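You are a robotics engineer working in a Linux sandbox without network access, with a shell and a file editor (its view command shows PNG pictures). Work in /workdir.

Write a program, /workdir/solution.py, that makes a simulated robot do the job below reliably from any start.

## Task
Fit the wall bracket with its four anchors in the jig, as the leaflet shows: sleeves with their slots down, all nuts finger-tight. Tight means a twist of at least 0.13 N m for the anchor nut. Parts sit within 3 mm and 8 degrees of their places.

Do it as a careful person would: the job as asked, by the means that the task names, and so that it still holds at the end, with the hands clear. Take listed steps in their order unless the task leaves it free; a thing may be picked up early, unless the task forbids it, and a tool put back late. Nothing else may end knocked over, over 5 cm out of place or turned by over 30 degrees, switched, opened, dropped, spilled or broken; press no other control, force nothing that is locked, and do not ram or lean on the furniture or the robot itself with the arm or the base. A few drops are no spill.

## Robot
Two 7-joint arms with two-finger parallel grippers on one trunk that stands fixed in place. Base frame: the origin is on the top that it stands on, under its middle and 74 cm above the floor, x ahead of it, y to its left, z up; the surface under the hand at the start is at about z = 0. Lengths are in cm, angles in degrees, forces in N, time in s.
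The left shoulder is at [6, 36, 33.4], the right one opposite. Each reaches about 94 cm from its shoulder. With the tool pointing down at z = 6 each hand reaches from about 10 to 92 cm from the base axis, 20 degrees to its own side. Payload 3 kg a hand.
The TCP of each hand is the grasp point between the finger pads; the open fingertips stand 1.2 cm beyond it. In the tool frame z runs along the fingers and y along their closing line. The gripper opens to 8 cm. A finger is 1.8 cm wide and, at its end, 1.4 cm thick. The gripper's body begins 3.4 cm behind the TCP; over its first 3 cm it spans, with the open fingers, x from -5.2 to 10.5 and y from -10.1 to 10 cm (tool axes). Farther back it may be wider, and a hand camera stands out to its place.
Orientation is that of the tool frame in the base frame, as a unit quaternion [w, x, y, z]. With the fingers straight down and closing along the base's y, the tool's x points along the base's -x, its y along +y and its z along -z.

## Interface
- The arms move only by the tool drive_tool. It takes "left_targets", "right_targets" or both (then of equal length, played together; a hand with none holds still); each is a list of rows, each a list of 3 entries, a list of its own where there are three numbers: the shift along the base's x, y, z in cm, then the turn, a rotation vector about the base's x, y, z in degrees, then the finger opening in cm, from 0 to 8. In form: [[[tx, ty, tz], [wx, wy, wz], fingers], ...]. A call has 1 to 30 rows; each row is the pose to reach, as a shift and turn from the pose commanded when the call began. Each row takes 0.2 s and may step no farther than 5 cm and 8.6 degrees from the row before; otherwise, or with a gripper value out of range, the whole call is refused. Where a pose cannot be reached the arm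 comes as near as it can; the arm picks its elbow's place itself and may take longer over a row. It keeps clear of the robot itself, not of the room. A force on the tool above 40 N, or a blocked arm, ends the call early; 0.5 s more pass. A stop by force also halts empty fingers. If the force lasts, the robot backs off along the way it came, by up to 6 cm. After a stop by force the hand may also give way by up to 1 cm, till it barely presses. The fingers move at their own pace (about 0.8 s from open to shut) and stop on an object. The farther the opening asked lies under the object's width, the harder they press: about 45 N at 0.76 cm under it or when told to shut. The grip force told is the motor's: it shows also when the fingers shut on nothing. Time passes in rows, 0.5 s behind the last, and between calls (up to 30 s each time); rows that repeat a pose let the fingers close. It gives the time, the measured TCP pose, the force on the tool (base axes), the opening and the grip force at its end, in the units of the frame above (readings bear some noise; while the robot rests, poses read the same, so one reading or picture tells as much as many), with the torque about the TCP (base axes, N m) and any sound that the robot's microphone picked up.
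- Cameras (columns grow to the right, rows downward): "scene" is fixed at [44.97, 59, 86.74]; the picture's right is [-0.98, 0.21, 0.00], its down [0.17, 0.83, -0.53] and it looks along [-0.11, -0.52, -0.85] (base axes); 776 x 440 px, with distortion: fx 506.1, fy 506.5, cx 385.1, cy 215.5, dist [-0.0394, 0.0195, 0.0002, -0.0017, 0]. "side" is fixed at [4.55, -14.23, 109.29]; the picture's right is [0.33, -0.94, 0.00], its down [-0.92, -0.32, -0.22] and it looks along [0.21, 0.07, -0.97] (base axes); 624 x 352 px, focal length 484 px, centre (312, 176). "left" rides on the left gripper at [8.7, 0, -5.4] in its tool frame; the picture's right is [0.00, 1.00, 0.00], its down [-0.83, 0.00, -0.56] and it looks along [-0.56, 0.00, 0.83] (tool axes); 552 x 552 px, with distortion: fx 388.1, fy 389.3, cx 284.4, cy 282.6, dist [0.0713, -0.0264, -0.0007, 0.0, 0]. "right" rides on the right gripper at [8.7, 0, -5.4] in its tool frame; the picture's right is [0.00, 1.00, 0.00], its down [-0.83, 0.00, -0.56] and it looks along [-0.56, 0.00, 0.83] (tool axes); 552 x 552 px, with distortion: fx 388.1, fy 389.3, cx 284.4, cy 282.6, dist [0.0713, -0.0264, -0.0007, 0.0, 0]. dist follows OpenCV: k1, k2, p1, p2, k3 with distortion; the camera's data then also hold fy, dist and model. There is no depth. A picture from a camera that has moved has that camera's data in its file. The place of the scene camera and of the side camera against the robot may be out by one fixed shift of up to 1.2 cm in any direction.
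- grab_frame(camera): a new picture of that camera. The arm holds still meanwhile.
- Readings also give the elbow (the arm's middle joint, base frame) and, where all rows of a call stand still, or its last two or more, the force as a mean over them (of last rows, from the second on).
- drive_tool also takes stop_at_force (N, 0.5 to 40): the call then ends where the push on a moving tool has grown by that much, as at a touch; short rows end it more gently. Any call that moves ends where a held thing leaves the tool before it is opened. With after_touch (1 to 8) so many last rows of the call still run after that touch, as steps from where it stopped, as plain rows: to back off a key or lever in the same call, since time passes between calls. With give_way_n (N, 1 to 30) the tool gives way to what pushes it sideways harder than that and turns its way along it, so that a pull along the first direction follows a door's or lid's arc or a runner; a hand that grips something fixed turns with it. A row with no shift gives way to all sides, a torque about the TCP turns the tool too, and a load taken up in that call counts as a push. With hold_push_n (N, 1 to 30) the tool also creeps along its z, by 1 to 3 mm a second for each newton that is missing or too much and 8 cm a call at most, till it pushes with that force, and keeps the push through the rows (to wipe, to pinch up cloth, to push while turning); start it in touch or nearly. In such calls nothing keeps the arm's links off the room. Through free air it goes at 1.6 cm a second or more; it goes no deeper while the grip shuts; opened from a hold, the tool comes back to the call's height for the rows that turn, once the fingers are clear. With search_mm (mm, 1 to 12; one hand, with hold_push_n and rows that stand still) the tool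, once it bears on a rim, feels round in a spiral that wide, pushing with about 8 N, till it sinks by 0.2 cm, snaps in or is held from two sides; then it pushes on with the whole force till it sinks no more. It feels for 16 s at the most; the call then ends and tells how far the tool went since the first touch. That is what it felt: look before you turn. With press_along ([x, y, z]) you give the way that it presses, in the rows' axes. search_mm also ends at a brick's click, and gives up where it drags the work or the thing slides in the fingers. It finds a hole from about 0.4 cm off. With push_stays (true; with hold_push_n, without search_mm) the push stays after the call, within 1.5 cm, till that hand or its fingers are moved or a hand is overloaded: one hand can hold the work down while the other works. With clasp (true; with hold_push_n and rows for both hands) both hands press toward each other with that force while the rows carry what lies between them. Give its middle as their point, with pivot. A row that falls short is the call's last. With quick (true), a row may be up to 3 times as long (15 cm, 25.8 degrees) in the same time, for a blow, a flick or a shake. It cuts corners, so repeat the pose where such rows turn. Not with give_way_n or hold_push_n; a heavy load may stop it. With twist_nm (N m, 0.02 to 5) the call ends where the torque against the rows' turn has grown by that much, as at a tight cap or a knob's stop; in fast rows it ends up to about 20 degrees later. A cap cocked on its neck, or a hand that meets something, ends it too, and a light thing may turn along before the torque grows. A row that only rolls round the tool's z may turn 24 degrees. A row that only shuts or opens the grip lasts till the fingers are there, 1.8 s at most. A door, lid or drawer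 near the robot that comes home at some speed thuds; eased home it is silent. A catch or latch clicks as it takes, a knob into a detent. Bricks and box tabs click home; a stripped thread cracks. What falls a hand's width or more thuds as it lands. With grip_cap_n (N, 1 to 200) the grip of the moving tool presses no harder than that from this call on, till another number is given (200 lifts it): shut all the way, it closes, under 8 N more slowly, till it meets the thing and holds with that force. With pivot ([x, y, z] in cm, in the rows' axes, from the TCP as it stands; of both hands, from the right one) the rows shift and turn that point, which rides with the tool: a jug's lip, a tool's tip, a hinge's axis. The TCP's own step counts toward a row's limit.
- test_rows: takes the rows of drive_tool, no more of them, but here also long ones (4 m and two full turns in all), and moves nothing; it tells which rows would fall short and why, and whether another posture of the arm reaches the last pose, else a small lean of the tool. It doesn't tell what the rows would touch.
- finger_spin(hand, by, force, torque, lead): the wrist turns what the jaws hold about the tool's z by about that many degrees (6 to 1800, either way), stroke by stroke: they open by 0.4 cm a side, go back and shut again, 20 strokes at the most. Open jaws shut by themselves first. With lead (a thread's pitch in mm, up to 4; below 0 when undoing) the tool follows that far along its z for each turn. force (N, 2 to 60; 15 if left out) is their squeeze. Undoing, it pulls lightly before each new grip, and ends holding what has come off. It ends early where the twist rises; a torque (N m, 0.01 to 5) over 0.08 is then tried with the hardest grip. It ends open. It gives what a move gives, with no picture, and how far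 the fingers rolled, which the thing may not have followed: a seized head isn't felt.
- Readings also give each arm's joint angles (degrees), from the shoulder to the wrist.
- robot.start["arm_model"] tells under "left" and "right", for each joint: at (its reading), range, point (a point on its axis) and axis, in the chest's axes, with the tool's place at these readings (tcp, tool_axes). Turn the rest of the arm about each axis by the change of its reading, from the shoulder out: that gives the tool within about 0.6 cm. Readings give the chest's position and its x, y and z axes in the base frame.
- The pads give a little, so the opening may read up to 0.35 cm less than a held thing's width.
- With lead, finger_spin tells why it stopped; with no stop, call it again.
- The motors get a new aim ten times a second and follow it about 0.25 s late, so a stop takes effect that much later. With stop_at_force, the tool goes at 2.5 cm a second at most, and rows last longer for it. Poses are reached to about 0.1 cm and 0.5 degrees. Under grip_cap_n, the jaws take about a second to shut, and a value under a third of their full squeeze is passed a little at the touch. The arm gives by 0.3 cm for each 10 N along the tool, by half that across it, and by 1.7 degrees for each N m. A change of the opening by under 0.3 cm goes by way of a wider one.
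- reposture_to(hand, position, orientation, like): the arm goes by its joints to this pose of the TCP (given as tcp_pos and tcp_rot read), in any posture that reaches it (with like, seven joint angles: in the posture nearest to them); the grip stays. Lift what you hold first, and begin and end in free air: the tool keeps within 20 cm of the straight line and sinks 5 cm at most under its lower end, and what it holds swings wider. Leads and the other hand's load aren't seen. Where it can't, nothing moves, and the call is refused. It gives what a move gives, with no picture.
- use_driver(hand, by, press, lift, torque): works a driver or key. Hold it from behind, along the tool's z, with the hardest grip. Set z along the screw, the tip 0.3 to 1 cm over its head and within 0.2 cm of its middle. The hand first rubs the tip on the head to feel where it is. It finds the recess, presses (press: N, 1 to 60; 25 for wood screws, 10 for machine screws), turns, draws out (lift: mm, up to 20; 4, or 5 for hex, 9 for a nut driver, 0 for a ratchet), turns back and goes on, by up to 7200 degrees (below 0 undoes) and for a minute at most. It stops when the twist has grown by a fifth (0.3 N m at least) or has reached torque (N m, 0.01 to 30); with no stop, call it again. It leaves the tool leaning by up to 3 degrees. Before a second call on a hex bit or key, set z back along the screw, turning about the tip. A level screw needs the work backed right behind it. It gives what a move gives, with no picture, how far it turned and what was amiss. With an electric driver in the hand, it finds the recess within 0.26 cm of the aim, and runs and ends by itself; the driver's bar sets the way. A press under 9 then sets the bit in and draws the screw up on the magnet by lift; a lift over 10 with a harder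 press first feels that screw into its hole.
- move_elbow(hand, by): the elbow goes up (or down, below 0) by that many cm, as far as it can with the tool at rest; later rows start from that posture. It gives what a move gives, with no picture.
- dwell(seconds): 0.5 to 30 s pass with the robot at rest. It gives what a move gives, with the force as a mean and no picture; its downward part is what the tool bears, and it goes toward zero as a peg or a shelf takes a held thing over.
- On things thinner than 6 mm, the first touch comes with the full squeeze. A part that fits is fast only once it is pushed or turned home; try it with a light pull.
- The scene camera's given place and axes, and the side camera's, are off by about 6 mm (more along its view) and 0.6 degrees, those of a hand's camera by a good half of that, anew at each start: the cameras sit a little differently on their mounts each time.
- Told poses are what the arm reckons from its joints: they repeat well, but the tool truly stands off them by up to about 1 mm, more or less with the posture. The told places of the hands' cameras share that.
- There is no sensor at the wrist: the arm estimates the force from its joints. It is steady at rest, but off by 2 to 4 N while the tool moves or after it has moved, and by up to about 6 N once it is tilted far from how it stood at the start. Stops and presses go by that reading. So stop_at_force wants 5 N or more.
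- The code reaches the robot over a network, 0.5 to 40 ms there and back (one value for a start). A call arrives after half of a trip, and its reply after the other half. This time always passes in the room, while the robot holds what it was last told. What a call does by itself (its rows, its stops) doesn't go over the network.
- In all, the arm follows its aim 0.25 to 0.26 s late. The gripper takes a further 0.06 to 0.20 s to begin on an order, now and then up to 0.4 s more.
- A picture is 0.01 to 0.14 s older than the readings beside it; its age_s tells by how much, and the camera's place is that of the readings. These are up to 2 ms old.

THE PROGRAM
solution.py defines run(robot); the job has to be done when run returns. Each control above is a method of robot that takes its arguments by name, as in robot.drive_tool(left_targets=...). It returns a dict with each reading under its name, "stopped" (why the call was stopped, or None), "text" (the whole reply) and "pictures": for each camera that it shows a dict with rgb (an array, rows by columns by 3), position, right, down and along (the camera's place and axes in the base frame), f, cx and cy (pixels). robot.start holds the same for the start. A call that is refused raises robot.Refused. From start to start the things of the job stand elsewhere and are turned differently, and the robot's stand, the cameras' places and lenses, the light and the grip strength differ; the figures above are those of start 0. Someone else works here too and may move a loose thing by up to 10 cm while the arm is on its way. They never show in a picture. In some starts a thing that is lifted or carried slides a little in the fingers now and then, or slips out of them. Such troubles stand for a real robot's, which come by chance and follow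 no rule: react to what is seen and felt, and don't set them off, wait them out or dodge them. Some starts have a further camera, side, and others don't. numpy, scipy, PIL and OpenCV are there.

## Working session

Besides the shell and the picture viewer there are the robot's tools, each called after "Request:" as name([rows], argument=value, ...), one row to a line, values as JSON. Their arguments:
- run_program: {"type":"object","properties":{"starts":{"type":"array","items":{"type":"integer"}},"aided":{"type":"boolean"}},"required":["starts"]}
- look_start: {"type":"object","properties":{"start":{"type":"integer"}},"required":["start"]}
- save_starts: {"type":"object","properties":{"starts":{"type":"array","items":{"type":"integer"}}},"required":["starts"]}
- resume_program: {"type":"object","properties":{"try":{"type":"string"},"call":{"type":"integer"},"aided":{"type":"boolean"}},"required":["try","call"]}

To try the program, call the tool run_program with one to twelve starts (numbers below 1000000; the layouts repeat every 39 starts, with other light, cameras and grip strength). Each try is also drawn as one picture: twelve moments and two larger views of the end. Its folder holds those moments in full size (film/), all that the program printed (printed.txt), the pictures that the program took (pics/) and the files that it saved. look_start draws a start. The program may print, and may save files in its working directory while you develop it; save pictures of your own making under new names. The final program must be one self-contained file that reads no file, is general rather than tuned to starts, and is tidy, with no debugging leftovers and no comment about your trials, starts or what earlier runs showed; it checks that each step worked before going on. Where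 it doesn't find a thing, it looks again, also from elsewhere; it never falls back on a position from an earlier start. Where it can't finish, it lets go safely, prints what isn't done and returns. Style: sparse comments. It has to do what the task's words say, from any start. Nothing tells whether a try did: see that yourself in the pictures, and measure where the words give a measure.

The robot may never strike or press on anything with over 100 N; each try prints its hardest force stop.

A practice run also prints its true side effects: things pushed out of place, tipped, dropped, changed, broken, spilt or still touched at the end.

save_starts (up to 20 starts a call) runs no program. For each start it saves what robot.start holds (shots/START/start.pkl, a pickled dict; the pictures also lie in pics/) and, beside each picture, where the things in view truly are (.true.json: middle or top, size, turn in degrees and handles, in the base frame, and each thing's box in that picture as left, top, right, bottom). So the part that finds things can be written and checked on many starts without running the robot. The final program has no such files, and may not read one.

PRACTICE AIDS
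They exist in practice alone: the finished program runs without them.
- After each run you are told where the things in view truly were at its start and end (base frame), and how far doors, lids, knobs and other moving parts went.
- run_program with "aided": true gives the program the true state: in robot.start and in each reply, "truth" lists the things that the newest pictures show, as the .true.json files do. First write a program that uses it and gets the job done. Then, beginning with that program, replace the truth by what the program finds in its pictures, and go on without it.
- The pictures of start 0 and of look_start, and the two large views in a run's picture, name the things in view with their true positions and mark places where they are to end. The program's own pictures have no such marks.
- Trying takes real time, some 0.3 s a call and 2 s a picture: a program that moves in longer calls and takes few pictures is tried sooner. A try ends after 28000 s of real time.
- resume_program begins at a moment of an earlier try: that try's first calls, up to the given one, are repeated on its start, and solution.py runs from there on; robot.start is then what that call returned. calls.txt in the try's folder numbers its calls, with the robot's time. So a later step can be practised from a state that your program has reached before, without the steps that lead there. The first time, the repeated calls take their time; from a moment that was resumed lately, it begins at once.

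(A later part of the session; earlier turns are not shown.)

```bash
cd /workdir/dev; wc -l p?.py; cat p1.py p4.py
```

```text
    99 p1.py
   447 p2.py
   302 p3.py
   307 p4.py
   347 p5.py
   634 p6.py
    11 p7.py
  2147 total
"""Fits the wall bracket with its four anchors in the jig. Lengths in cm, angles in degrees."""
import itertools
from collections import namedtuple

import cv2
import numpy as np
from scipy.ndimage import map_coordinates, maximum_filter
from scipy.spatial import cKDTree
from scipy.spatial.transform import Rotation

HANDS = ('left', 'right')
EX, EY, UP = np.eye(3)


class Trouble(Exception):
    """A step did not work out."""


class Unreached(Trouble):
    """The arm fell short of a pose."""


def turn(axis, angle):
    return cv2.Rodrigues(np.radians(np.multiply(axis, angle, dtype=float)))[0]


def rz(angle):
    return turn(UP, angle)


def rotvec(R):
    return Rotation.from_matrix(R).as_rotvec(degrees=True)


def tool(yaw, pitch=0.0):
    """Fingers down; a positive pitch leans them toward the camera's side."""
    return rz(yaw) @ turn(EY, pitch) @ np.diag([-1.0, 1.0, -1.0])


def wrap(angle, period=360.0):
    return (angle + period / 2) % period - period / 2


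def heading(v):
    return np.degrees(np.arctan2(v[..., 1], v[..., 0]))


def norm(v):
    return np.linalg.norm(v, axis=-1)


def unit(v):
    return v / np.maximum(norm(v), 1e-9)[..., None]


def at_height(p, z):
    return np.array([p[0], p[1], z], float)


class Kinematics:
    """One arm's forward and inverse kinematics, for many postures at once."""

    def __init__(self, model, origin, axes):
        self.at = np.array(model['at'], float)
        self.low, self.high = np.array(model['range'], float).T
        self.points = np.array(model['point']) @ axes + origin
        self.axes = unit(np.array(model['axis']) @ axes)
        self.tcp = np.array(model['tcp']) @ axes + origin
        self.rot = Rotation.from_matrix((np.array(model['tool_axes']) @ axes).T).as_matrix()
        self.skew = np.array([np.cross(np.eye(3), a) for a in self.axes])
        self.base = self.points[0]

    def forward(self, q):
        """Tool position and rotation, and each joint's point and axis."""
        d = np.radians(np.atleast_2d(q) - self.at)
        R, t = np.tile(np.eye(3), (len(d), 1, 1)), np.zeros((len(d), 3))
        points, axes = [], []
        for j, K in enumerate(self.skew):
            points.append(R @ self.points[j] + t)
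            axes.append(R @ self.axes[j])
            R = R @ (np.eye(3) + np.sin(d[:, j, None, None]) * K + (1 - np.cos(d[:, j, None, None])) * (K @ K))
            t = points[-1] - R @ self.points[j]
        return R @ self.tcp + t, R @ self.rot, np.stack(points, 1), np.stack(axes, 1)

    def solve(self, p, R, seed, rounds=14, margin=3.0):
        """Postures near the seeds that reach the poses, and whether they do."""
        q = np.array(np.broadcast_to(seed, (len(p), 7)), float)
        low, high = self.low + margin, self.high - margin
        free = np.ones(q.shape)
        for k in range(rounds + 1):
            pos, rot, points, axes = self.forward(q)
            miss = np.c_[(p - pos) / 25, np.radians(rotvec(R @ rot.transpose(0, 2, 1)))]
            if k == rounds or norm(miss).max() < 2e-4:
                return q, norm(miss) < 4e-3
            J = np.concatenate([np.cross(axes, pos[:, None] - points) / 25, axes], 2) * free[..., None]
            step = np.degrees(J @ np.linalg.solve(J.transpose(0, 2, 1) @ J + 1e-3 * np.eye(6), miss[..., None]))[..., 0]
            q += step * np.minimum(1, 35 / np.abs(step).max(1, keepdims=True).clip(1e-9))
            free = np.where((q < low) | (q > high), 0.05, 1.0)
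            q = q.clip(low, high)


def box_points(half, heights, middle=(0, 0), spacing=0.5):
    x, y = (c + np.linspace(-h, h, int(2 * h / spacing) + 2) for c, h in zip(middle, half))
    return np.array(list(itertools.product(x, y, heights)))


def pipe_points(radius, heights, middle=(0, 0), n=12):
    return np.vstack([radius * around(n) + at_height(middle, z) for z in heights])


def placed(points, place):
    return points @ rz(place[3]).T + at_height(place, 0)


SOLIDS = {
    'bolt': np.vstack([pipe_points(1.08, (0, 0.8)), pipe_points(0.6, np.linspace(1.4, 9.4, 13), n=8)]),
    'sleeve': pipe_points(0.8, np.linspace(0, 6, 10)),
    'bracket': np.vstack([box_points(PLATE_HALF, [0, PLATE_TOP])]
                         + [box_points((np.sqrt(2.3 ** 2 - max(z - 2.3, 0) ** 2) + 0.01, 0.22), [z], (0, y))
                            for y in (-1.43, 1.43) for z in (1.2, 2.3, 3.0, 3.6, 4.1, 4.45, 4.59)]),
    'washer': pipe_points(1.3, (0, 0.25), n=16),
    'nut': pipe_points(1.05, (0, 0.5, 1))}
JIG_POINTS = np.vstack([box_points(JIG_HALF, [DECK])] + [box_points((1.2, 1.2), [0.4], (0, y)) for y in (-10.1, 10.1)]
                       + [pipe_points(0.45, [0.7], (0, y)) for y in (-10.1, 10.1)]
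                       + [pipe_points(r, [SOCKET_TOP], c, 20) for c in CORNERS for r in (1.3, SOCKET_RADIUS)])
MAST_POINTS = np.vstack([pipe_points(5.5, (1, 3, 5, 7), n=24), box_points((9.8, 2.7), (8, 11.3), (-1.5, 0), 1.0)]
                        + [pipe_points(2.3, [z], (2.9 - 0.23 * z, 0), 8) for z in range(12, 80, 2)])


def solid(part):
    return SOLIDS[part.kind] @ part.rot.T + part.pos


def board_points(name, place):
    half, top = BOARDS[name]
    extra = {'rack': [box_points(half, [top / 2], spacing=1.0)], 'pegs': [pipe_points(0.5, [2.8], p) for p in STATIONS],
             'washers': [box_points((0.55, 10), [RAIL], (2.5, 0))]}
    return placed(np.vstack([box_points(half, [top])] + extra[name]), place)


def leaflet_points(place):
    points = box_points(LEAFLET_HALF, [0], spacing=1.2)
    points[:, 2] = np.minimum((points[:, 0] + LEAFLET_HALF[0]) * np.tan(np.radians(LEAFLET_SLOPE)), 25.5)
    sides = points[np.abs(points[:, 1]) > LEAFLET_HALF[1] - 0.1]
    return placed(np.vstack([points] + [sides * [1, 1, k] for k in np.arange(0, 1, 0.1)]), place)


def hand_boxes(gap):
    """The hand's half on its +y side: low corner, high corner and the margin to keep. The fingers come first."""
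    g = gap / 2
    return [((-0.9, g, -0.6), (0.9, g + 1.4, 1.2), 0.12), ((-1.0, g + 0.1, -2.0), (1.0, g + 2.05, -0.6), 0.15),
            ((-1.05, g + 0.3, -3.4), (1.05, g + 2.7, -2.0), 0.2), ((-3.2, 0, -10.5), (3.2, 10.1, -3.4), 0.4),
            ((-5.2, 0, -8.3), (-3.0, 1.8, -4.5), 0.35), ((3.0, 0, -9.0), (7.0, 1.0, -4.6), 0.4),
            ((6.9, 0, -7.2), (10.5, 1.5, -3.6), 0.4), ((-4.8, 0, -21.0), (4.8, 4.8, -10.5), 0.8),
            ((-4.0, 0, -16.0), (4.0, 8.8, -11.0), 0.8)]


def hand_corners(gap, first=0):
    corners = np.array([c for low, high, _ in hand_boxes(gap)[first:] for c in itertools.product(*zip(low, high))])
    return np.vstack([corners, corners * [1, -1, 1]])


def lowest(R, gap, held=None):
    """How far the hand and its load reach below the TCP."""
    points = hand_corners(gap) if held is None else np.vstack([hand_corners(gap), solid(held)])
    return -(R[..., 2, :] @ points.T).min(-1)


def hand_room(cloud, p, R, gap, most=2.0):
    """The room between the hand and the cloud or the table at each pose, beyond the margins."""
    room = np.minimum((p[:, 2:] + R[:, 2] @ hand_corners(gap, 3).T).min(1) - 0.35, most)
    floor = (p[:, 2] - lowest(R, gap)).min() - most
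    cloud = cloud[(cloud[:, 2] > floor) & ((cloud > p.min(0) - 24) & (cloud < p.max(0) + 24)).all(1)].astype(np.float32)
    for k in np.nonzero(room > 0)[0]:
        local = (cloud - p[k].astype(np.float32)) @ R[k].astype(np.float32)
        local[:, 1] = np.abs(local[:, 1])
        local = local[(local[:, 2] < 1.2 + most) & (np.abs(local[:, :2]) < 10.5 + most).all(1)]
        for low, high, margin in hand_boxes(gap) if len(local) else ():
            outside = np.maximum(np.maximum(np.float32(low) - local, local - np.float32(high)), 0)
            room[k] = min(room[k], np.sqrt(np.einsum('ij,ij->i', outside, outside).min()) - margin)
            if room[k] < 0:
                break
    return room


# Points in the hand, and how far the robot keeps each from the axis of an arm's base.
GUARDS = np.array([[0, y, -2.44, 12.83] for y in (-6.1, -3, 0, 3, 6.1)] + [[0, y, -4.3, 14.17] for y in (-2, 2)]
                  + [[0, 0, z, 17.25] for z in (-12, -16)] + [[9.3, 0, -5.4, 9.76]])
TRUNK = np.array([0.6, 0, 5.1])
FULL_GRIP = 200
# Leaning back with the forearm up, an arm is out of the other's way. The robot keeps the other's links this far from it.
PARKED, LINK_GUARDS = np.array([0.0, -45, 0, 60, 0, 100, 0]), np.r_[[19] * 11, 17.5, 17, 16, 14, 14]


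def steps(start, end, slow):
    """Points on a way down, close together around the heights where a touch is likely."""
    heights = [start[2]]
    while heights[-1] > end[2]:
        room = min(abs(heights[-1] - z + 0.1) for z in slow)
        heights.append(max(heights[-1] - np.clip(room - 0.45, 0.14, 0.45), end[2]))
    return [end + (start - end) * (z - end[2]) / (start[2] - end[2]) for z in heights[1:]] or [end]


class Arm:
    """One arm: what it can reach, and how it is moved."""

    def __init__(self, robot, hand, readings):
        self.robot, self.hand, self.readings = robot, hand, readings
        self.side = 1 if hand == 'left' else -1
        self.kin = Kinematics(readings['arm_model'][hand], np.array(readings['chest position']), np.array(readings['chest axes']))
        self.base = self.kin.base + [0.44, 0, 0]
        self.opening = min(8.0, self.read('finger_gap'))
        self.mount, self.other, self.jig, self.held, self.width = Mount(), None, None, None, 0.0
        self.parked, self.cap = False, FULL_GRIP

    def read(self, name):
        return self.readings[f'{self.hand}_{name}']

    def pose(self):
        return np.array(self.read('tcp_pos'), float), Rotation.from_quat(np.roll(self.read('tcp_rot'), -1)).as_matrix()

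    def joints(self):
        return np.array(self.read('joint angles'), float)

    def seeds(self, p, R):
        bearing, q = heading(p - self.kin.base), np.tile([0.0, 0, 0, 130, 0, 55, 0], (len(p), 1))
        middle = (self.kin.low[6] + self.kin.high[6]) / 2
        q[:, 0] = bearing * self.kin.axes[0, 2]
        q[:, 6] = middle + wrap(self.roll_sense() * (heading(R[:, :, 1]) - 90 - bearing) - middle)
        return q

    def is_at(self, p, R):
        here, turned = self.pose()
        return norm(here - p) < 0.8 and norm(rotvec(R @ turned.T)) < 4

    def nominal(self):
        """The posture for the tool's pose that has the elbow up."""
        p, R = (value[None] for value in self.pose())
        seed = self.seeds(p, R)
        seed[0, 6] = self.joints()[6] + wrap(seed[0, 6] - self.joints()[6])
        q, solved = self.kin.solve(p, R, seed, 24)
        return q[0] if solved[0] and abs(q[0, 2]) < 70 else self.joints()

    def roll_sense(self):
        """How the last joint's reading follows the yaw of a hand that points down."""
        return -np.sign(self.kin.axes[6] @ self.kin.rot[:, 2])

    def roll_left(self, q, way):
        """How far the last joint can still turn the hand's yaw up (way 1) or down (way -1)."""
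        return self.kin.high[6] - q[..., 6] if way * self.roll_sense() > 0 else q[..., 6] - self.kin.low[6]

    def links(self, q):
        """Points along the arm from the shoulder to the hand."""
        tcp, rot, points, _ = self.kin.forward(q)
        chain = [points[:, 1], points[:, 3], points[:, 4], tcp - 21 * rot[:, :, 2], tcp - 7 * rot[:, :, 2]]
        return np.stack([a + (b - a) * k / n for a, b, n in zip(chain, chain[1:], (4, 7, 2, 3)) for k in range(1, n + 1)], 1)

    def body_room(self, p, R):
        """The room between the hand and the robot's bases and trunk."""
        points = p[:, None] + GUARDS[:, :3] @ R.transpose(0, 2, 1)
        waist, above = 0.176 * np.clip(points[..., 2] - 10.7, 0, 10), np.clip(points[..., 2] - 42, 0, 99)
        rooms = [norm(points[..., :2] - arm.base[:2]) + above + waist * ((arm is self) | (GUARDS[:, 2] < -10)) for arm in (self, self.other)]
        rooms.append(norm(np.maximum(points - TRUNK, [-99, -99, 0])) + 4.4)
        return (np.min(rooms, 0) - GUARDS[:, 3]).min(1) - 0.3

    def link_room(self, q, cloud):
        """The room around the arm's links, with the other arm parked."""
        links, tall = self.links(q), cloud[cloud[:, 2] > 5]
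        room = np.minimum(cKDTree(tall).query(links[:, :-3])[0].min(1), links[:, :-3, 2].min(1)) - 7.5
        other = np.vstack([self.other.kin.points[1], self.other.links(PARKED)[0]])
        return np.minimum(room, (cKDTree(other).query(links)[0] - LINK_GUARDS).min(1))

    def rest(self):
        """A folded posture over the arm's own end of the table."""
        bearing = 50 * self.side
        p, R = at_height(self.kin.base + 35 * rz(bearing) @ EX, 42)[None], tool(bearing)[None]
        return self.kin.solve(p, R, self.seeds(p, R))[0][0]

    def hub(self, q, most=45):
        """A posture high over the open table, on the side that q is turned to."""
        bearing = heading(self.kin.forward(q)[0][0] - self.kin.base)
        return np.r_[np.clip(bearing, -most, most) * self.kin.axes[0, 2], self.rest()[1:6], q[6]]

    def rate(self, p, R, gap, cloud, seed=None):
        """Postures for tool poses, and a cost that is infinite where they can't be taken."""
        q, cost = np.zeros((len(p), 7)), np.full(len(p), np.inf)
        body = self.body_room(p, R)
        k = np.nonzero((body > 0) & (norm(p - self.kin.base) < 100))[0]
        if len(k):
            q[k], solved = self.kin.solve(p[k], R[k], self.seeds(p[k], R[k]) if seed is None else seed, 24)
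            rolls = np.minimum(self.roll_left(q[k], 1), self.roll_left(q[k], -1))
            k = k[solved & (np.abs(q[k, 2]) < np.interp(q[k, 3], (160, 170), (60, 20))) & (np.abs(q[k, 4]) < 115) & (q[k, 3] > 22) & (rolls > 12)]
        if len(k):
            room = np.minimum(hand_room(cloud, p[k], R[k], gap), self.link_room(q[k], cloud))
            slack = np.minimum(q[k] - self.kin.low, self.kin.high - q[k]).min(1)
            strain = np.clip(1 - slack / 15, 0, 1) + np.clip(1 - body[k] / 1.5, 0, 1) + np.clip(1.3 - q[k, 3] / 60, 0, 1)
            strain += np.clip(np.abs(q[k, 2]) / 20 - 1, 0, 2)
            cost[k] = np.where(room > 0, 2 * np.clip(1 - room / 1.2, 0, 1) ** 2 + strain, np.inf)
        return q, cost

    def call(self, name, **arguments):
        reply = getattr(self.robot, name)(**arguments)
        self.readings.update({key: value for key, value in reply.items() if key.startswith(HANDS)})
        note('  call', self.hand, name, reply.get('clock'), self.pose()[0], self.read('finger_gap'), self.read('grasp_force'), self.read('ft_force'), self.joints(), remarks(reply))
        if self.held is not None and self.read('finger_gap') < self.width - 0.45:
            kind, self.held = self.held.kind, None
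            raise Trouble(f'a {kind} slipped out of the fingers')
        return reply

    def drive(self, rows, **options):
        rows = [[[float(v) for v in shift], [float(v) for v in turned], float(self.opening)] for shift, turned in rows]
        return self.call('drive_tool', **{self.hand + '_targets': rows}, **options)

    def rows(self, poses, step):
        """Rows from where the tool is, each with the number of the pose that it leads to."""
        here, turned = self.pose()
        p0, R0, out = here, turned, []
        for index, (p, R) in enumerate(poses):
            w = rotvec(R @ R0.T)
            n = max(1, int(np.ceil(max(norm(p - p0) / step, norm(w) / 8.0))))
            out += [((p0 + (p - p0) * k / n - here, rotvec(turn(w, k / n) @ R0 @ turned.T)), index + (k == n)) for k in range(1, n + 1)]
            p0, R0 = p, R
        return out

    def follow(self, poses, step=4.5, rest=0, **options):
        """Drives through the poses; tells whether it got to the end without a stop."""
        for _ in range(8):
            rows = self.rows(poses, step)
            batch = [row for row, _ in rows[:21]]
            reply = self.drive(batch + batch[-1:] * rest * (len(rows) <= 21), **options)
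            if reply['stopped'] and not options:
                raise Trouble('the arm met something')
            if reply['stopped']:
                return False
            if len(rows) <= 21:
                break
            poses = poses[rows[20][1]:]
        if not self.is_at(*poses[-1]):
            raise Unreached('a pose was out of reach')
        return True

    def move(self, p, R=None, **how):
        return self.follow([(np.array(p, float), self.pose()[1] if R is None else R)], **how)

    def settle(self, p, R, point=np.zeros(3)):
        """Brings a point of the tool closely to where it is at the pose p, R."""
        self.move(p, R, rest=1)
        for _ in range(3):
            here, turned = self.pose()
            miss = p + R @ point - here - turned @ point
            if norm(miss[:2]) < 0.035 and norm(rotvec(R @ turned.T)) < 0.6:
                break
            self.move(p, R, rest=1) if norm(rotvec(R @ turned.T)) > 0.6 else self.move(here + miss, rest=1)

    def descend(self, z, step=0.15, force=7.0):
        """Goes straight down to the height z unless it touches something first."""
        p, R = self.pose()
        return p[2] <= z or self.move(at_height(p, z), R, step=step, stop_at_force=force)

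    def roll(self, angle, axis, shift=np.zeros(3), step=24.0):
        """Turns the tool about an upright axis while it shifts; tells whether it got to the end without a stop."""
        lever = self.pose()[0] - axis
        shares = np.linspace(0, 1, max(1, int(np.ceil(abs(angle) / step))) + 1)[1:]
        rows = [(rz(angle * k) @ lever - lever + shift * k, angle * k * UP) for k in shares]
        return not self.drive(rows + rows[-1:], quick=True)['stopped']

    def fingers(self, opening, **options):
        self.opening = float(np.clip(opening, 0, 8))
        self.drive([(np.zeros(3), np.zeros(3))], **options)
        return self.read('finger_gap')

    def shut(self, force=FULL_GRIP):
        options, self.cap = {} if force == self.cap else {'grip_cap_n': force}, force
        return self.fingers(0, **options)

    def let_go(self, opening):
        self.held = None
        self.fingers(opening)

    def can_follow(self, poses):
        p0, R0 = self.pose()
        rows = [[list(map(float, p - p0)), list(map(float, rotvec(R @ R0.T))), self.opening] for p, R in poses]
        text = self.robot.test_rows(**{self.hand + '_targets': rows})['text']
        note('  test', text)
        return 'fall short' not in text

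    def reposture(self, q, p=None, R=None):
        """Goes by the joints; tells whether the robot found a way."""
        if p is None:
            p, R = (value[0] for value in self.kin.forward(q)[:2])
        try:
            reply = self.call('reposture_to', hand=self.hand, position=list(map(float, p)), like=list(map(float, q)),
                              orientation=list(map(float, np.roll(Rotation.from_matrix(R).as_quat(), 1))))
        except self.robot.Refused:
            return False
        return not reply['stopped']

    def raise_elbow(self):
        try:
            self.call('move_elbow', hand=self.hand, by=15.0)
        except self.robot.Refused:
            pass

    def look(self):
        picture = self.call('grab_frame', camera=self.hand)['pictures'][self.hand]
        return View(picture, self.pose()[0], self.read('finger_gap'), self.mount)
```

```bash
cd /workdir/dev; cat p5.py
```

```text
KINDS = ('bolt', 'sleeve', 'bracket', 'washer', 'nut')
GRIP_AT = {'bolt': 8.3, 'sleeve': 4.9, 'bracket': 3.1, 'washer': 0.125, 'nut': 0.5}
WIDTH = {'bolt': 1.12, 'sleeve': 1.57, 'bracket': 3.22, 'washer': 2.5, 'nut': 1.86}
SYMMETRY = {'bolt': 60, 'sleeve': 20, 'bracket': 180, 'washer': 20, 'nut': 20}
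RELEASE = {'bolt': DECK, 'sleeve': 4.0, 'bracket': SEAT['bracket'], 'washer': 9.9, 'nut': TIP - 0.1}
PITCHES = {0: 0.0, 10: 0.7, -10: 0.7, 20: 1.0, -20: 1.2, 30: 1.5, 40: 2.0, 48: 2.5, 56: 3.0, 65: 3.8}
RINGS = ('washer', 'nut')
AIMS = ((0, 0), (0, 0), (0.13, 0), (-0.13, 0), (0, 0.12), (0, -0.12))
PAD = np.array([0, 0, 0.3])
CRUISE, SINK, FAR_SIDE, MOST_FOLDED = 2.3, 3.5, 69.0, 168.0
LEAD, NUT_HOLD, NUT_GAP, PRIED = 0.175, 1.42, 2.7, 1.95
# A nut's corners pry the fingers apart at about 0.009 N m for each newton of the squeeze.
SPIN_GRIP, TIGHTENING_GRIPS = 5, (14, 32)


class Site:
    """What stands where."""

    def __init__(self):
        self.jig, self.leaflet, self.boards = None, None, {}
        self.loose, self.fitted = [], {}
        self.lean = np.zeros((4, 3))

    def corners(self, kind):
        return [0] if kind == 'bracket' else range(4)

    def vacant(self, kind):
        return [corner for corner in self.corners(kind) if (kind, corner) not in self.fitted]

    def due(self):
        """The kind of part whose turn it is, or None when all are in."""
        return next((kind for kind in KINDS if self.vacant(kind)), None)

    def covered(self, kind, corner):
        return any(KINDS.index(k) > KINDS.index(kind) and (c == corner or 'bracket' in (k, kind)) for k, c in self.fitted)

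    def fit(self, part, corner):
        seat = self.seat(part.kind, corner)
        nut = Part('nut', at_height(part.pos, max(part.pos[2], seat.pos[2])), rz(part.yaw))
        self.fitted[part.kind, corner] = nut if part.kind == 'nut' else seat

    def seat(self, kind, corner, jig=None, z=None):
        """A part in its place in the jig, on the bolts as they were last seen to stand."""
        jig = self.jig if jig is None else jig
        sockets = placed(CORNERS, jig)
        tips, yaw = sockets + self.lean * (kind != 'bolt'), jig[3] + 30 * (kind == 'bolt')
        if kind == 'bracket':
            arms, middle = sockets - sockets.mean(0), tips.mean(0)
            yaw += np.degrees(np.cross(arms, tips - middle)[:, 2].sum() / (arms ** 2).sum())
        else:
            middle = tips[corner]
        return Part(kind, at_height(middle, (SEAT[kind] if z is None else z) + jig[2]), rz(yaw))

    def assembly(self, before):
        """The parts that are in the jig by the time that a kind has its turn."""
        return [self.seat(kind, corner) for kind in KINDS[:KINDS.index(before)] for corner in self.corners(kind)]

    def cloud(self, without=None, parts=None):
        """Points on everything that the hand has to keep clear of."""
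        parts = self.loose + list(self.fitted.values()) if parts is None else parts
        points = [placed(JIG_POINTS, self.jig), MAST_POINTS] + [board_points(*board) for board in self.boards.items()]
        points += [] if self.leaflet is None else [leaflet_points(self.leaflet)]
        return np.vstack(points + [solid(part) for part in parts if part is not without])

    def height(self, R, gap, held=None):
        """The height of the TCP at which the hand and its load pass over all the work."""
        return max([TIP] + [part.top[2] for part in self.fitted.values()]) + CRUISE + lowest(R, gap, held)

    def floor(self, part):
        """The level that the fingertips have to stay above."""
        bottom = solid(part)[:, 2].min()
        if part.kind == 'washer' and RAIL - 0.3 < bottom < RAIL + 0.5:
            return bottom - (RAIL - DECK)
        if part.tilt > 8 and not part.lying:
            return max(bottom, 0)
        return min((0.0, DECK, RAIL, 3.2, SEAT['washer']), key=lambda z: abs(z - bottom))

    def on_jig(self, part):
        return within(solid(part), self.jig, JIG_HALF).any()


class Grip:
    """One way of taking a part: the tool's pose, and the way there from above."""

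    def __init__(self, arm, part, p, R, style, q, cost):
        self.arm, self.part, self.p, self.R, self.q, self.cost = arm, part, p, R, q, cost
        self.held = part.carried(-p @ R, R.T)
        self.width, self.gap, self.pinch = style.width, style.width + style.slack, style.pinch
        self.route = None


# Yaws come with costs of their own. Shift moves the grip along the level, lift upward, back along the fingers.
# A pinch has the fingertips on the floor.
Style = namedtuple('Style', 'cost pitch yaws width slack shift lift back pinch', defaults=(1.4, 0.0, 0.0, 0.0, False))


def grip_styles(part, floor):
    width, both = WIDTH[part.kind], [(0, 0), (180, 0)]
    across = [(90, 0), (270, 0)]
    if part.kind == 'washer' and part.tilt > 20:
        styles = [Style(1 + cost, pitch, both, width, lift=lift) for pitch, cost in PITCHES.items() for lift in (0, 0.3)]
    elif part.lying and part.kind == 'nut':
        styles = [Style(cost + abs(shift), pitch, both, 2.1, shift=shift)
                  for pitch, cost in ((45, 0), (30, 0.5), (0, 1.5)) for shift in (0, -0.6, 0.6)]
        styles += [Style(5 + lift, 0, across, LENGTH['nut'], lift=lift) for lift in (0, DECK)]
    elif part.lying:
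        leans = ((50, 0, 0), (42, 0, 0.7), (-25, 180, 2.0), (-12, 180, 2.5), (0, 180, 3.0), (0, 0, 4.0), (25, 0, 4.0), (25, 180, 4.0))
        styles = [Style(cost + 0.6 * down + 2 * lift, pitch, [(yaw, 0)], width, shift=down * (1 if yaw == 0 else -1), lift=lift)
                  for pitch, yaw, cost in leans for down in range(5) for lift in (0, 0.4)]
        styles += [Style(6 + lift, 0, across, LENGTH['sleeve'], lift=lift) for lift in (0, 0.4) if part.kind == 'sleeve']
    elif part.kind == 'nut':
        yaws = [(a, (0.3, 0.9, 0.6, 0, 0.6, 0.9)[a // 10 % 6]) for a in range(0, 360, 10)]
        styles = [Style(cost + 3 * abs(shift), pitch, yaws, width, shift=shift)
                  for pitch, cost in PITCHES.items() if pitch < 50 for shift in (0, -0.55, 0.55)]
        styles += [Style(4 + 3 * abs(shift), pitch, yaws, width, shift=shift, lift=0.3)
                   for pitch in (0, 20, 40, 44) for shift in (0, -0.55, 0.55, -0.85)]
    elif part.kind == 'washer':
        yaws = [(a, 0) for a in range(0, 360, 8)]
        styles = [Style(1.2 + abs(pitch) / 5, pitch, yaws, width, lift=part.pos[2] - floor, pinch=True) for pitch in (0, 8, -8)]
        styles += [Style(cost, pitch, yaws, width) for pitch, cost in PITCHES.items() if pitch < 50 and part.pos[2] > floor + 0.5]
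    else:
        yaws = both if part.kind == 'bracket' else [(a, 0) for a in range(0, 360, 12)]
        styles = [Style(cost, pitch, yaws, width) for pitch, cost in PITCHES.items() if abs(pitch) != 10 or part.kind == 'bracket']
        styles += [style._replace(cost=style.cost + 0.9, back=0.65) for style in styles if style.pitch >= 30 and part.kind != 'bracket']
    return styles + [style._replace(cost=style.cost + 1.2, slack=0.7) for style in styles]


def grip_point(part, R, style, floor):
    """Where the TCP is to be."""
    inside = np.array([0, 0, 0.85]) if part.kind in RINGS and part.tilt <= 20 else PAD + style.back * UP
    p = (part.middle if style.width > 5 else part.pos + part.axis * GRIP_AT[part.kind]) - R @ inside
    short = floor + style.lift + 0.15 + 0.9 * abs(R[2, 0]) + 1.2 * abs(R[2, 2]) - p[2]
    corner = np.clip(R[2, 0], -0.6, 0.6) * (short > 0 and part.kind == 'nut')
    return p + max(short, 0) * UP + unit(at_height(R[:, 0], 0)) * (style.shift + 0.7 * corner)


def at_rest(part):
    """How a part comes to rest that is let go of just over the table."""
    if abs(part.axis[2]) > 0.55:
        return Part(part.kind, at_height(part.middle, 0), rz(heading(part.rot[:, 0])))
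    return part.carried(-solid(part)[:, 2].min() * UP, np.eye(3))


def samples(route, step=1.5):
    return np.vstack([route[:1]] + [np.linspace(a, b, int(norm(b - a) / step) + 2)[1:] for a, b in zip(route, route[1:])])


def foremost(p, R, gap):
    return (p[:, :1] + R[:, 0] @ hand_corners(gap).T).max(1)


def load_is_clear(cloud, held, p, R):
    """Whether a held part passes over the cloud at all these poses."""
    points = (solid(held)[::3] @ R.transpose(0, 2, 1) + p[:, None]).reshape(-1, 3)
    cloud = cloud[cloud[:, 2] > points[:, 2].min() - 0.2]
    return not len(cloud) or cKDTree(cloud * [1, 1, 0.7]).query(points * [1, 1, 0.7])[0].min() > 0.6


class Planner:
    """Chooses arms, grips and ways."""

    def __init__(self, site, arms):
        self.site, self.arms = site, arms
        self.failed, self.barred, self.shunned = [], [], []

    def rate(self, arm, p, R, gap, cloud, seed=None):
        q, cost = arm.rate(p, R, gap, cloud, seed)
        cost[foremost(p, R, gap) > FAR_SIDE] = np.inf
        for grips, near, alike in ((self.failed, 0.4, 2.5), (self.barred, 1.2, np.inf)):
            for grip in (grip for grip in grips if grip.arm is arm):
                cost += np.where(norm(p - grip.p) < 2, np.where(norm(rotvec(R @ grip.R.T)) < 14, alike, near), 0)
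        return q, cost

    def grips(self, part, cloud, style):
        """The grips of one style that the hand has room for and an arm can reach."""
        start = part.yaw if part.kind in ('bracket', 'nut') else heading(part.axis) * (part.tilt > 20)
        R = np.array([tool(start + yaw, style.pitch) for yaw, _ in style.yaws])
        p = np.array([grip_point(part, rotation, style, self.site.floor(part)) for rotation in R])
        roomy = np.nonzero(hand_room(cloud, p, R, style.width, 0.1) > 0)[0]
        for arm in self.arms if len(roomy) else ():
            for k, q, cost in zip(roomy, *self.rate(arm, p[roomy], R[roomy], style.width + style.slack, cloud)):
                if np.isfinite(cost):
                    cost += style.cost + style.yaws[k][1] + 0.4 * arm.parked + np.abs(q - arm.joints()).max() / 400
                    yield Grip(arm, part, p[k], R[k], style, q, cost)

    def way_up(self, grip, cloud):
        """Finds the grip's way between the part and the travelling height."""
        arm, part, p, R = grip.arm, grip.part, grip.p, grip.R
        lift = p + UP * (0.6 if part.lying or part.pos[2] < 0.6 else {'bolt': 2.6, 'sleeve': 1.9}.get(part.kind, 0.6))
        top, outward = self.site.height(R, grip.gap, grip.held), unit(at_height(p - arm.base, 0))
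        crowd = np.vstack([cloud, solid(part)])
        for way in (UP, -R[:, 2], unit(UP + outward), unit(UP + 2.2 * outward)):
            bend = lift + way * min(12, (top - lift[2]) / way[2])
            route = np.array([p, lift, bend, at_height(bend, top)])
            path = samples(route)
            turns = np.tile(R, (len(path), 1, 1))
            q, cost = self.rate(arm, path, turns, grip.gap, crowd, grip.q)
            aloft = path[:, 2] > lift[2] + 0.01
            if np.isfinite(cost).all() and (way[2] > 0.999 or load_is_clear(cloud, grip.held, path[aloft], turns[aloft])):
                grip.route, grip.q = route, q[-1]
                return True
        return False

    def best_grip(self, parts, usable=lambda grip: True, scenery=None, limit=np.inf, square=False):
        """The cheapest grip on any of the parts that has a way up and is usable; a square one is deep and along the part's axis."""
        styles = [(style, part) for part in parts for style in grip_styles(part, self.site.floor(part))
                  if style.cost < limit and not (square and (style.pitch or style.lift or part.tilt > 4))]
        styles.sort(key=lambda pair: pair[0].cost)
        clouds, waiting = {part: self.site.cloud(part, scenery) for part in parts}, []
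        for (style, part), bound in zip(styles, [style.cost for style, _ in styles[1:]] + [limit]):
            waiting = sorted(waiting + list(self.grips(part, clouds[part], style)), key=lambda grip: grip.cost)
            while waiting and waiting[0].cost < min(bound + 0.4 * (bound > style.cost), limit):
                grip = waiting.pop(0)
                if self.way_up(grip, clouds[grip.part]) and usable(grip):
                    return grip
        return None

    def deliveries(self, arm, held, p, R, cloud, extra):
        """Those poses at which a held part can be let go of, the best first, with the posture at the travelling height."""
        gap = max(WIDTH[held.kind], abs(held.axis[1]) * LENGTH[held.kind]) + 0.8
        q, cost = self.rate(arm, p, R, gap, cloud)
        cost = cost + extra + np.abs(q - arm.joints()).max(1) / 300
        if held.kind == 'nut' and p[0, 2] > TIP:
            cost += arm.roll_left(q, 1) / 50 + np.where(q[:, 3] > MOST_FOLDED, np.inf, 0)
        for k in np.argsort(cost)[:min(np.isfinite(cost).sum(), 8)]:
            path = samples(np.array([p[k], at_height(p[k], self.site.height(R[k], gap, held))]), 2.5)
            turns = np.tile(R[k], (len(path), 1, 1))
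            postures, costs = self.rate(arm, path, turns, gap, cloud, q[k])
            if np.isfinite(costs).all() and (held.kind != 'bracket' or p[k, 2] > TIP or load_is_clear(cloud, held, path, turns)):
                yield p[k], R[k], postures[-1]

    def insertion(self, arm, held, corner, without=None):
        """How a held part is brought into its place, or None."""
        seat = self.site.seat(held.kind, corner, arm.jig, RELEASE[held.kind])
        options = list(itertools.product((0, 1.5, 3.0) if held.kind == 'sleeve' else (0,), range(0, 360, SYMMETRY[held.kind])))
        R, higher = np.array([rz(a) @ seat.rot @ held.rot.T for _, a in options]), np.array(options)[:, 0]
        p = seat.pos - R @ held.pos + np.outer(higher, UP)
        return next(self.deliveries(arm, held, p, R, self.site.cloud(without), higher / 2), None)

    def nut_grip(self, nut):
        """The arm, posture and pose in which to take a nut on its bolt, with room to turn it."""
        R = np.array([tool(nut.yaw + 30 + a) for a in range(0, 360, 60)])
        p, options = np.tile(nut.pos + NUT_HOLD * UP, (6, 1)), []
        cloud = self.site.cloud(parts=self.site.loose + [part for part in self.site.fitted.values() if part.kind != 'washer'])
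        for arm in self.arms:
            q, cost = self.rate(arm, p, R, NUT_GAP, cloud)
            cost += 2 * arm.parked + 5 * (arm.roll_left(q, -1) < 120) + 5 * (q[:, 3] > MOST_FOLDED) + np.abs(q - arm.joints()).max(1) / 200
            options += [(cost[k], arm, q[k], p[k], R[k]) for k in np.nonzero(np.isfinite(cost))[0]]
        if not options:
            raise Trouble('no hand can get at a nut on its bolt')
        return min(options, key=lambda option: option[0])[1:]

    def serving(self, kind):
        """The arms that reach the next place for a kind of part with their fingers down."""
        seat = self.site.seat(kind, self.site.vacant(kind)[0])
        p, R = np.tile(at_height(seat.pos, TIP + 1), (4, 1)), np.array([tool(yaw) for yaw in range(0, 360, 90)])
        postures = (arm.kin.solve(p, R, arm.seeds(p, R), 24) for arm in self.arms)
        return [arm for arm, (q, solved) in zip(self.arms, postures) if (solved & (q[:, 3] < MOST_FOLDED)).any()] or self.arms

    def free_spots(self, arm, kind, near, without=None):
        """Open places on the table within the arm's easy reach, the best ones first."""
        site, size = self.site, 8.5 if kind == 'bracket' else 1.5
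        spots = lattice((20, 2), (50, 2), (0, 1)) + at_height(site.jig, 0)
        cloud = site.cloud(without)
        low, tall = (cKDTree(cloud[cloud[:, 2] > z, :2]).query(spots[:, :2])[0] for z in (0.05, 4.0))
        assembly = norm(np.maximum(np.abs((spots - at_height(site.jig, 0)) @ rz(site.jig[3]))[:, :2] - PLATE_HALF, 0))
        own, other = (norm(spots[:, :2] - one.base[:2]) for one in (arm, arm.other))
        cost = (norm(spots - near) / 40 + np.clip(size + 3.5 - low, 0, 9) + np.clip(8 - tall, 0, 9) / 2
                + np.clip(10 - assembly, 0, 9) / 2 + np.clip(30 - own, 0, 99) / 2 + np.clip(own - 62, 0, 99) / 4
                + np.clip(24 - other, 0, 99) / 2 + np.clip(20 - spots[:, 0], 0, 99) / 4)
        if arm not in self.serving(kind):
            cost += np.clip(30 - other, 0, 99) / 2 + np.clip(other - 62, 0, 99) / 4
        cost[(low < size + 1.2) | (assembly < 6)] = np.inf
        for place in self.shunned:
            cost[norm(spots - place) < 13 + size] = np.inf
        chosen = []
        for k in np.argsort(cost)[:min(np.isfinite(cost).sum(), 200)]:
            if all(norm(spots[k] - spot) > 5 for spot in chosen):
                chosen.append(spots[k])
        return chosen[:6]

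    def deposit(self, arm, held, near, without=None):
        """Where and how to set a held part down, as upright as the hand can turn it, so that it is easy to take again."""
        site, ring = self.site, held.kind in RINGS
        natural = wrap(np.degrees(np.arctan2(held.axis[0], -held.axis[2])), 180 if ring else 360)
        options = [(natural, 0)] + [(pitch, 2 + abs(pitch - natural) / 15) for pitch in (-25, -12, 0, 25, 45) if ring]
        if abs(held.axis[1]) > 0.7:
            options = [(0, 0)]
        elif abs(natural) > 30 and not ring:
            options += [(wrap(natural + 90, 180), 3)]
        R = np.array([tool(yaw, pitch) for pitch, _ in options for yaw in range(0, 360, 30)])
        drop = np.maximum(lowest(R, WIDTH[held.kind] + 0.8) + 0.08, -(R[:, 2] @ solid(held).T).min(1))
        later = site.assembly(held.kind) + [part for part in site.loose if part is not without and KINDS.index(part.kind) > KINDS.index(held.kind)]
        fallback, serving = None, self.serving(held.kind)
        for spot in self.free_spots(arm, held.kind, near, without):
            p = np.c_[spot[:2] - (R @ held.middle)[:, :2], drop]
            for found in self.deliveries(arm, held, p, R, site.cloud(without), np.repeat([cost for _, cost in options], 12)):
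                part, fallback = at_rest(held.carried(*found[:2])), fallback or found
                if self.best_grip([part], lambda grip: grip.arm in serving, later, 1.4 + 1.2 * (part.kind == 'washer')):
                    return found
                if not part.lying:
                    break
        return fallback

    def line(self, arm, start, goal, cloud, sag=np.inf):
        """The tool's poses on the joints' straight way, lifted by sag at most to pass over the work; None where it isn't clear."""
        q = np.linspace(start, goal, int(np.abs(goal - start).max()) + 2)
        p, R = arm.kin.forward(q)[:2]
        lift = np.maximum(self.site.height(R, arm.opening, arm.held) - p[:, 2], 0)
        p[:, 2] += lift
        steps = np.maximum(norm(np.diff(p, axis=0)) / 3.8, norm(rotvec(R[1:] @ R[:-1].transpose(0, 2, 1))) / 7.0)
        k = np.unique(np.searchsorted(np.cumsum(steps), np.arange(1, steps.sum() - 0.3, 0.95)))
        q, p, R = q[k], p[k], R[k]
        if not len(k) or (lift.max() <= sag and min(arm.body_room(p, R).min() + 0.3, arm.link_room(q, cloud).min() + 1) > 0
                          and hand_room(cloud, p, R, arm.opening).min() > 0 and foremost(p, R, arm.opening).max() < FAR_SIDE + 1
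                          and (arm.held is None or load_is_clear(cloud, arm.held, p, R))):
            return list(zip(p, R))
        return None

    def flight(self, arm, goal):
        """Tool poses that lead high over the work to a posture, or None."""
        cloud, start = self.site.cloud(), arm.nominal()
        for via in ([], [arm.hub(start)], [arm.hub(goal)], [arm.hub(start), arm.hub(goal)], [arm.hub(start, 0), arm.hub(goal, 0)]):
            stops = [start, *via, goal]
            legs = [self.line(arm, a, b, cloud) for a, b in zip(stops, stops[1:])]
            if all(leg is not None for leg in legs):
                return sum(legs, [])
        return None

    def aloft(self, arm, q, cloud):
        """A posture and its pose over that of q, high enough for a move by the joints, or None."""
        p, R = arm.kin.forward(q)[:2]
        p[:, 2] = np.maximum(p[:, 2], self.site.height(R, arm.opening, arm.held) + SINK)
        for out in (0, 5, -5):
            place = p + out * unit(at_height(p[0] - arm.base, 0))
            posture, solved = arm.kin.solve(place, R, q, 24)
            if solved[0] and arm.body_room(place, R)[0] > 0 and hand_room(cloud, place, R, arm.opening)[0] > 0:
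                return posture[0], place[0], R[0]
        return None

    def swing(self, arm, goal):
        """The two ends of a clear move by the joints, or None."""
        cloud = self.site.cloud()
        ends = [self.aloft(arm, q, cloud) for q in (arm.joints(), goal)]
        return ends if all(ends) and self.line(arm, ends[0][0], ends[1][0], cloud, 0) is not None else None
```

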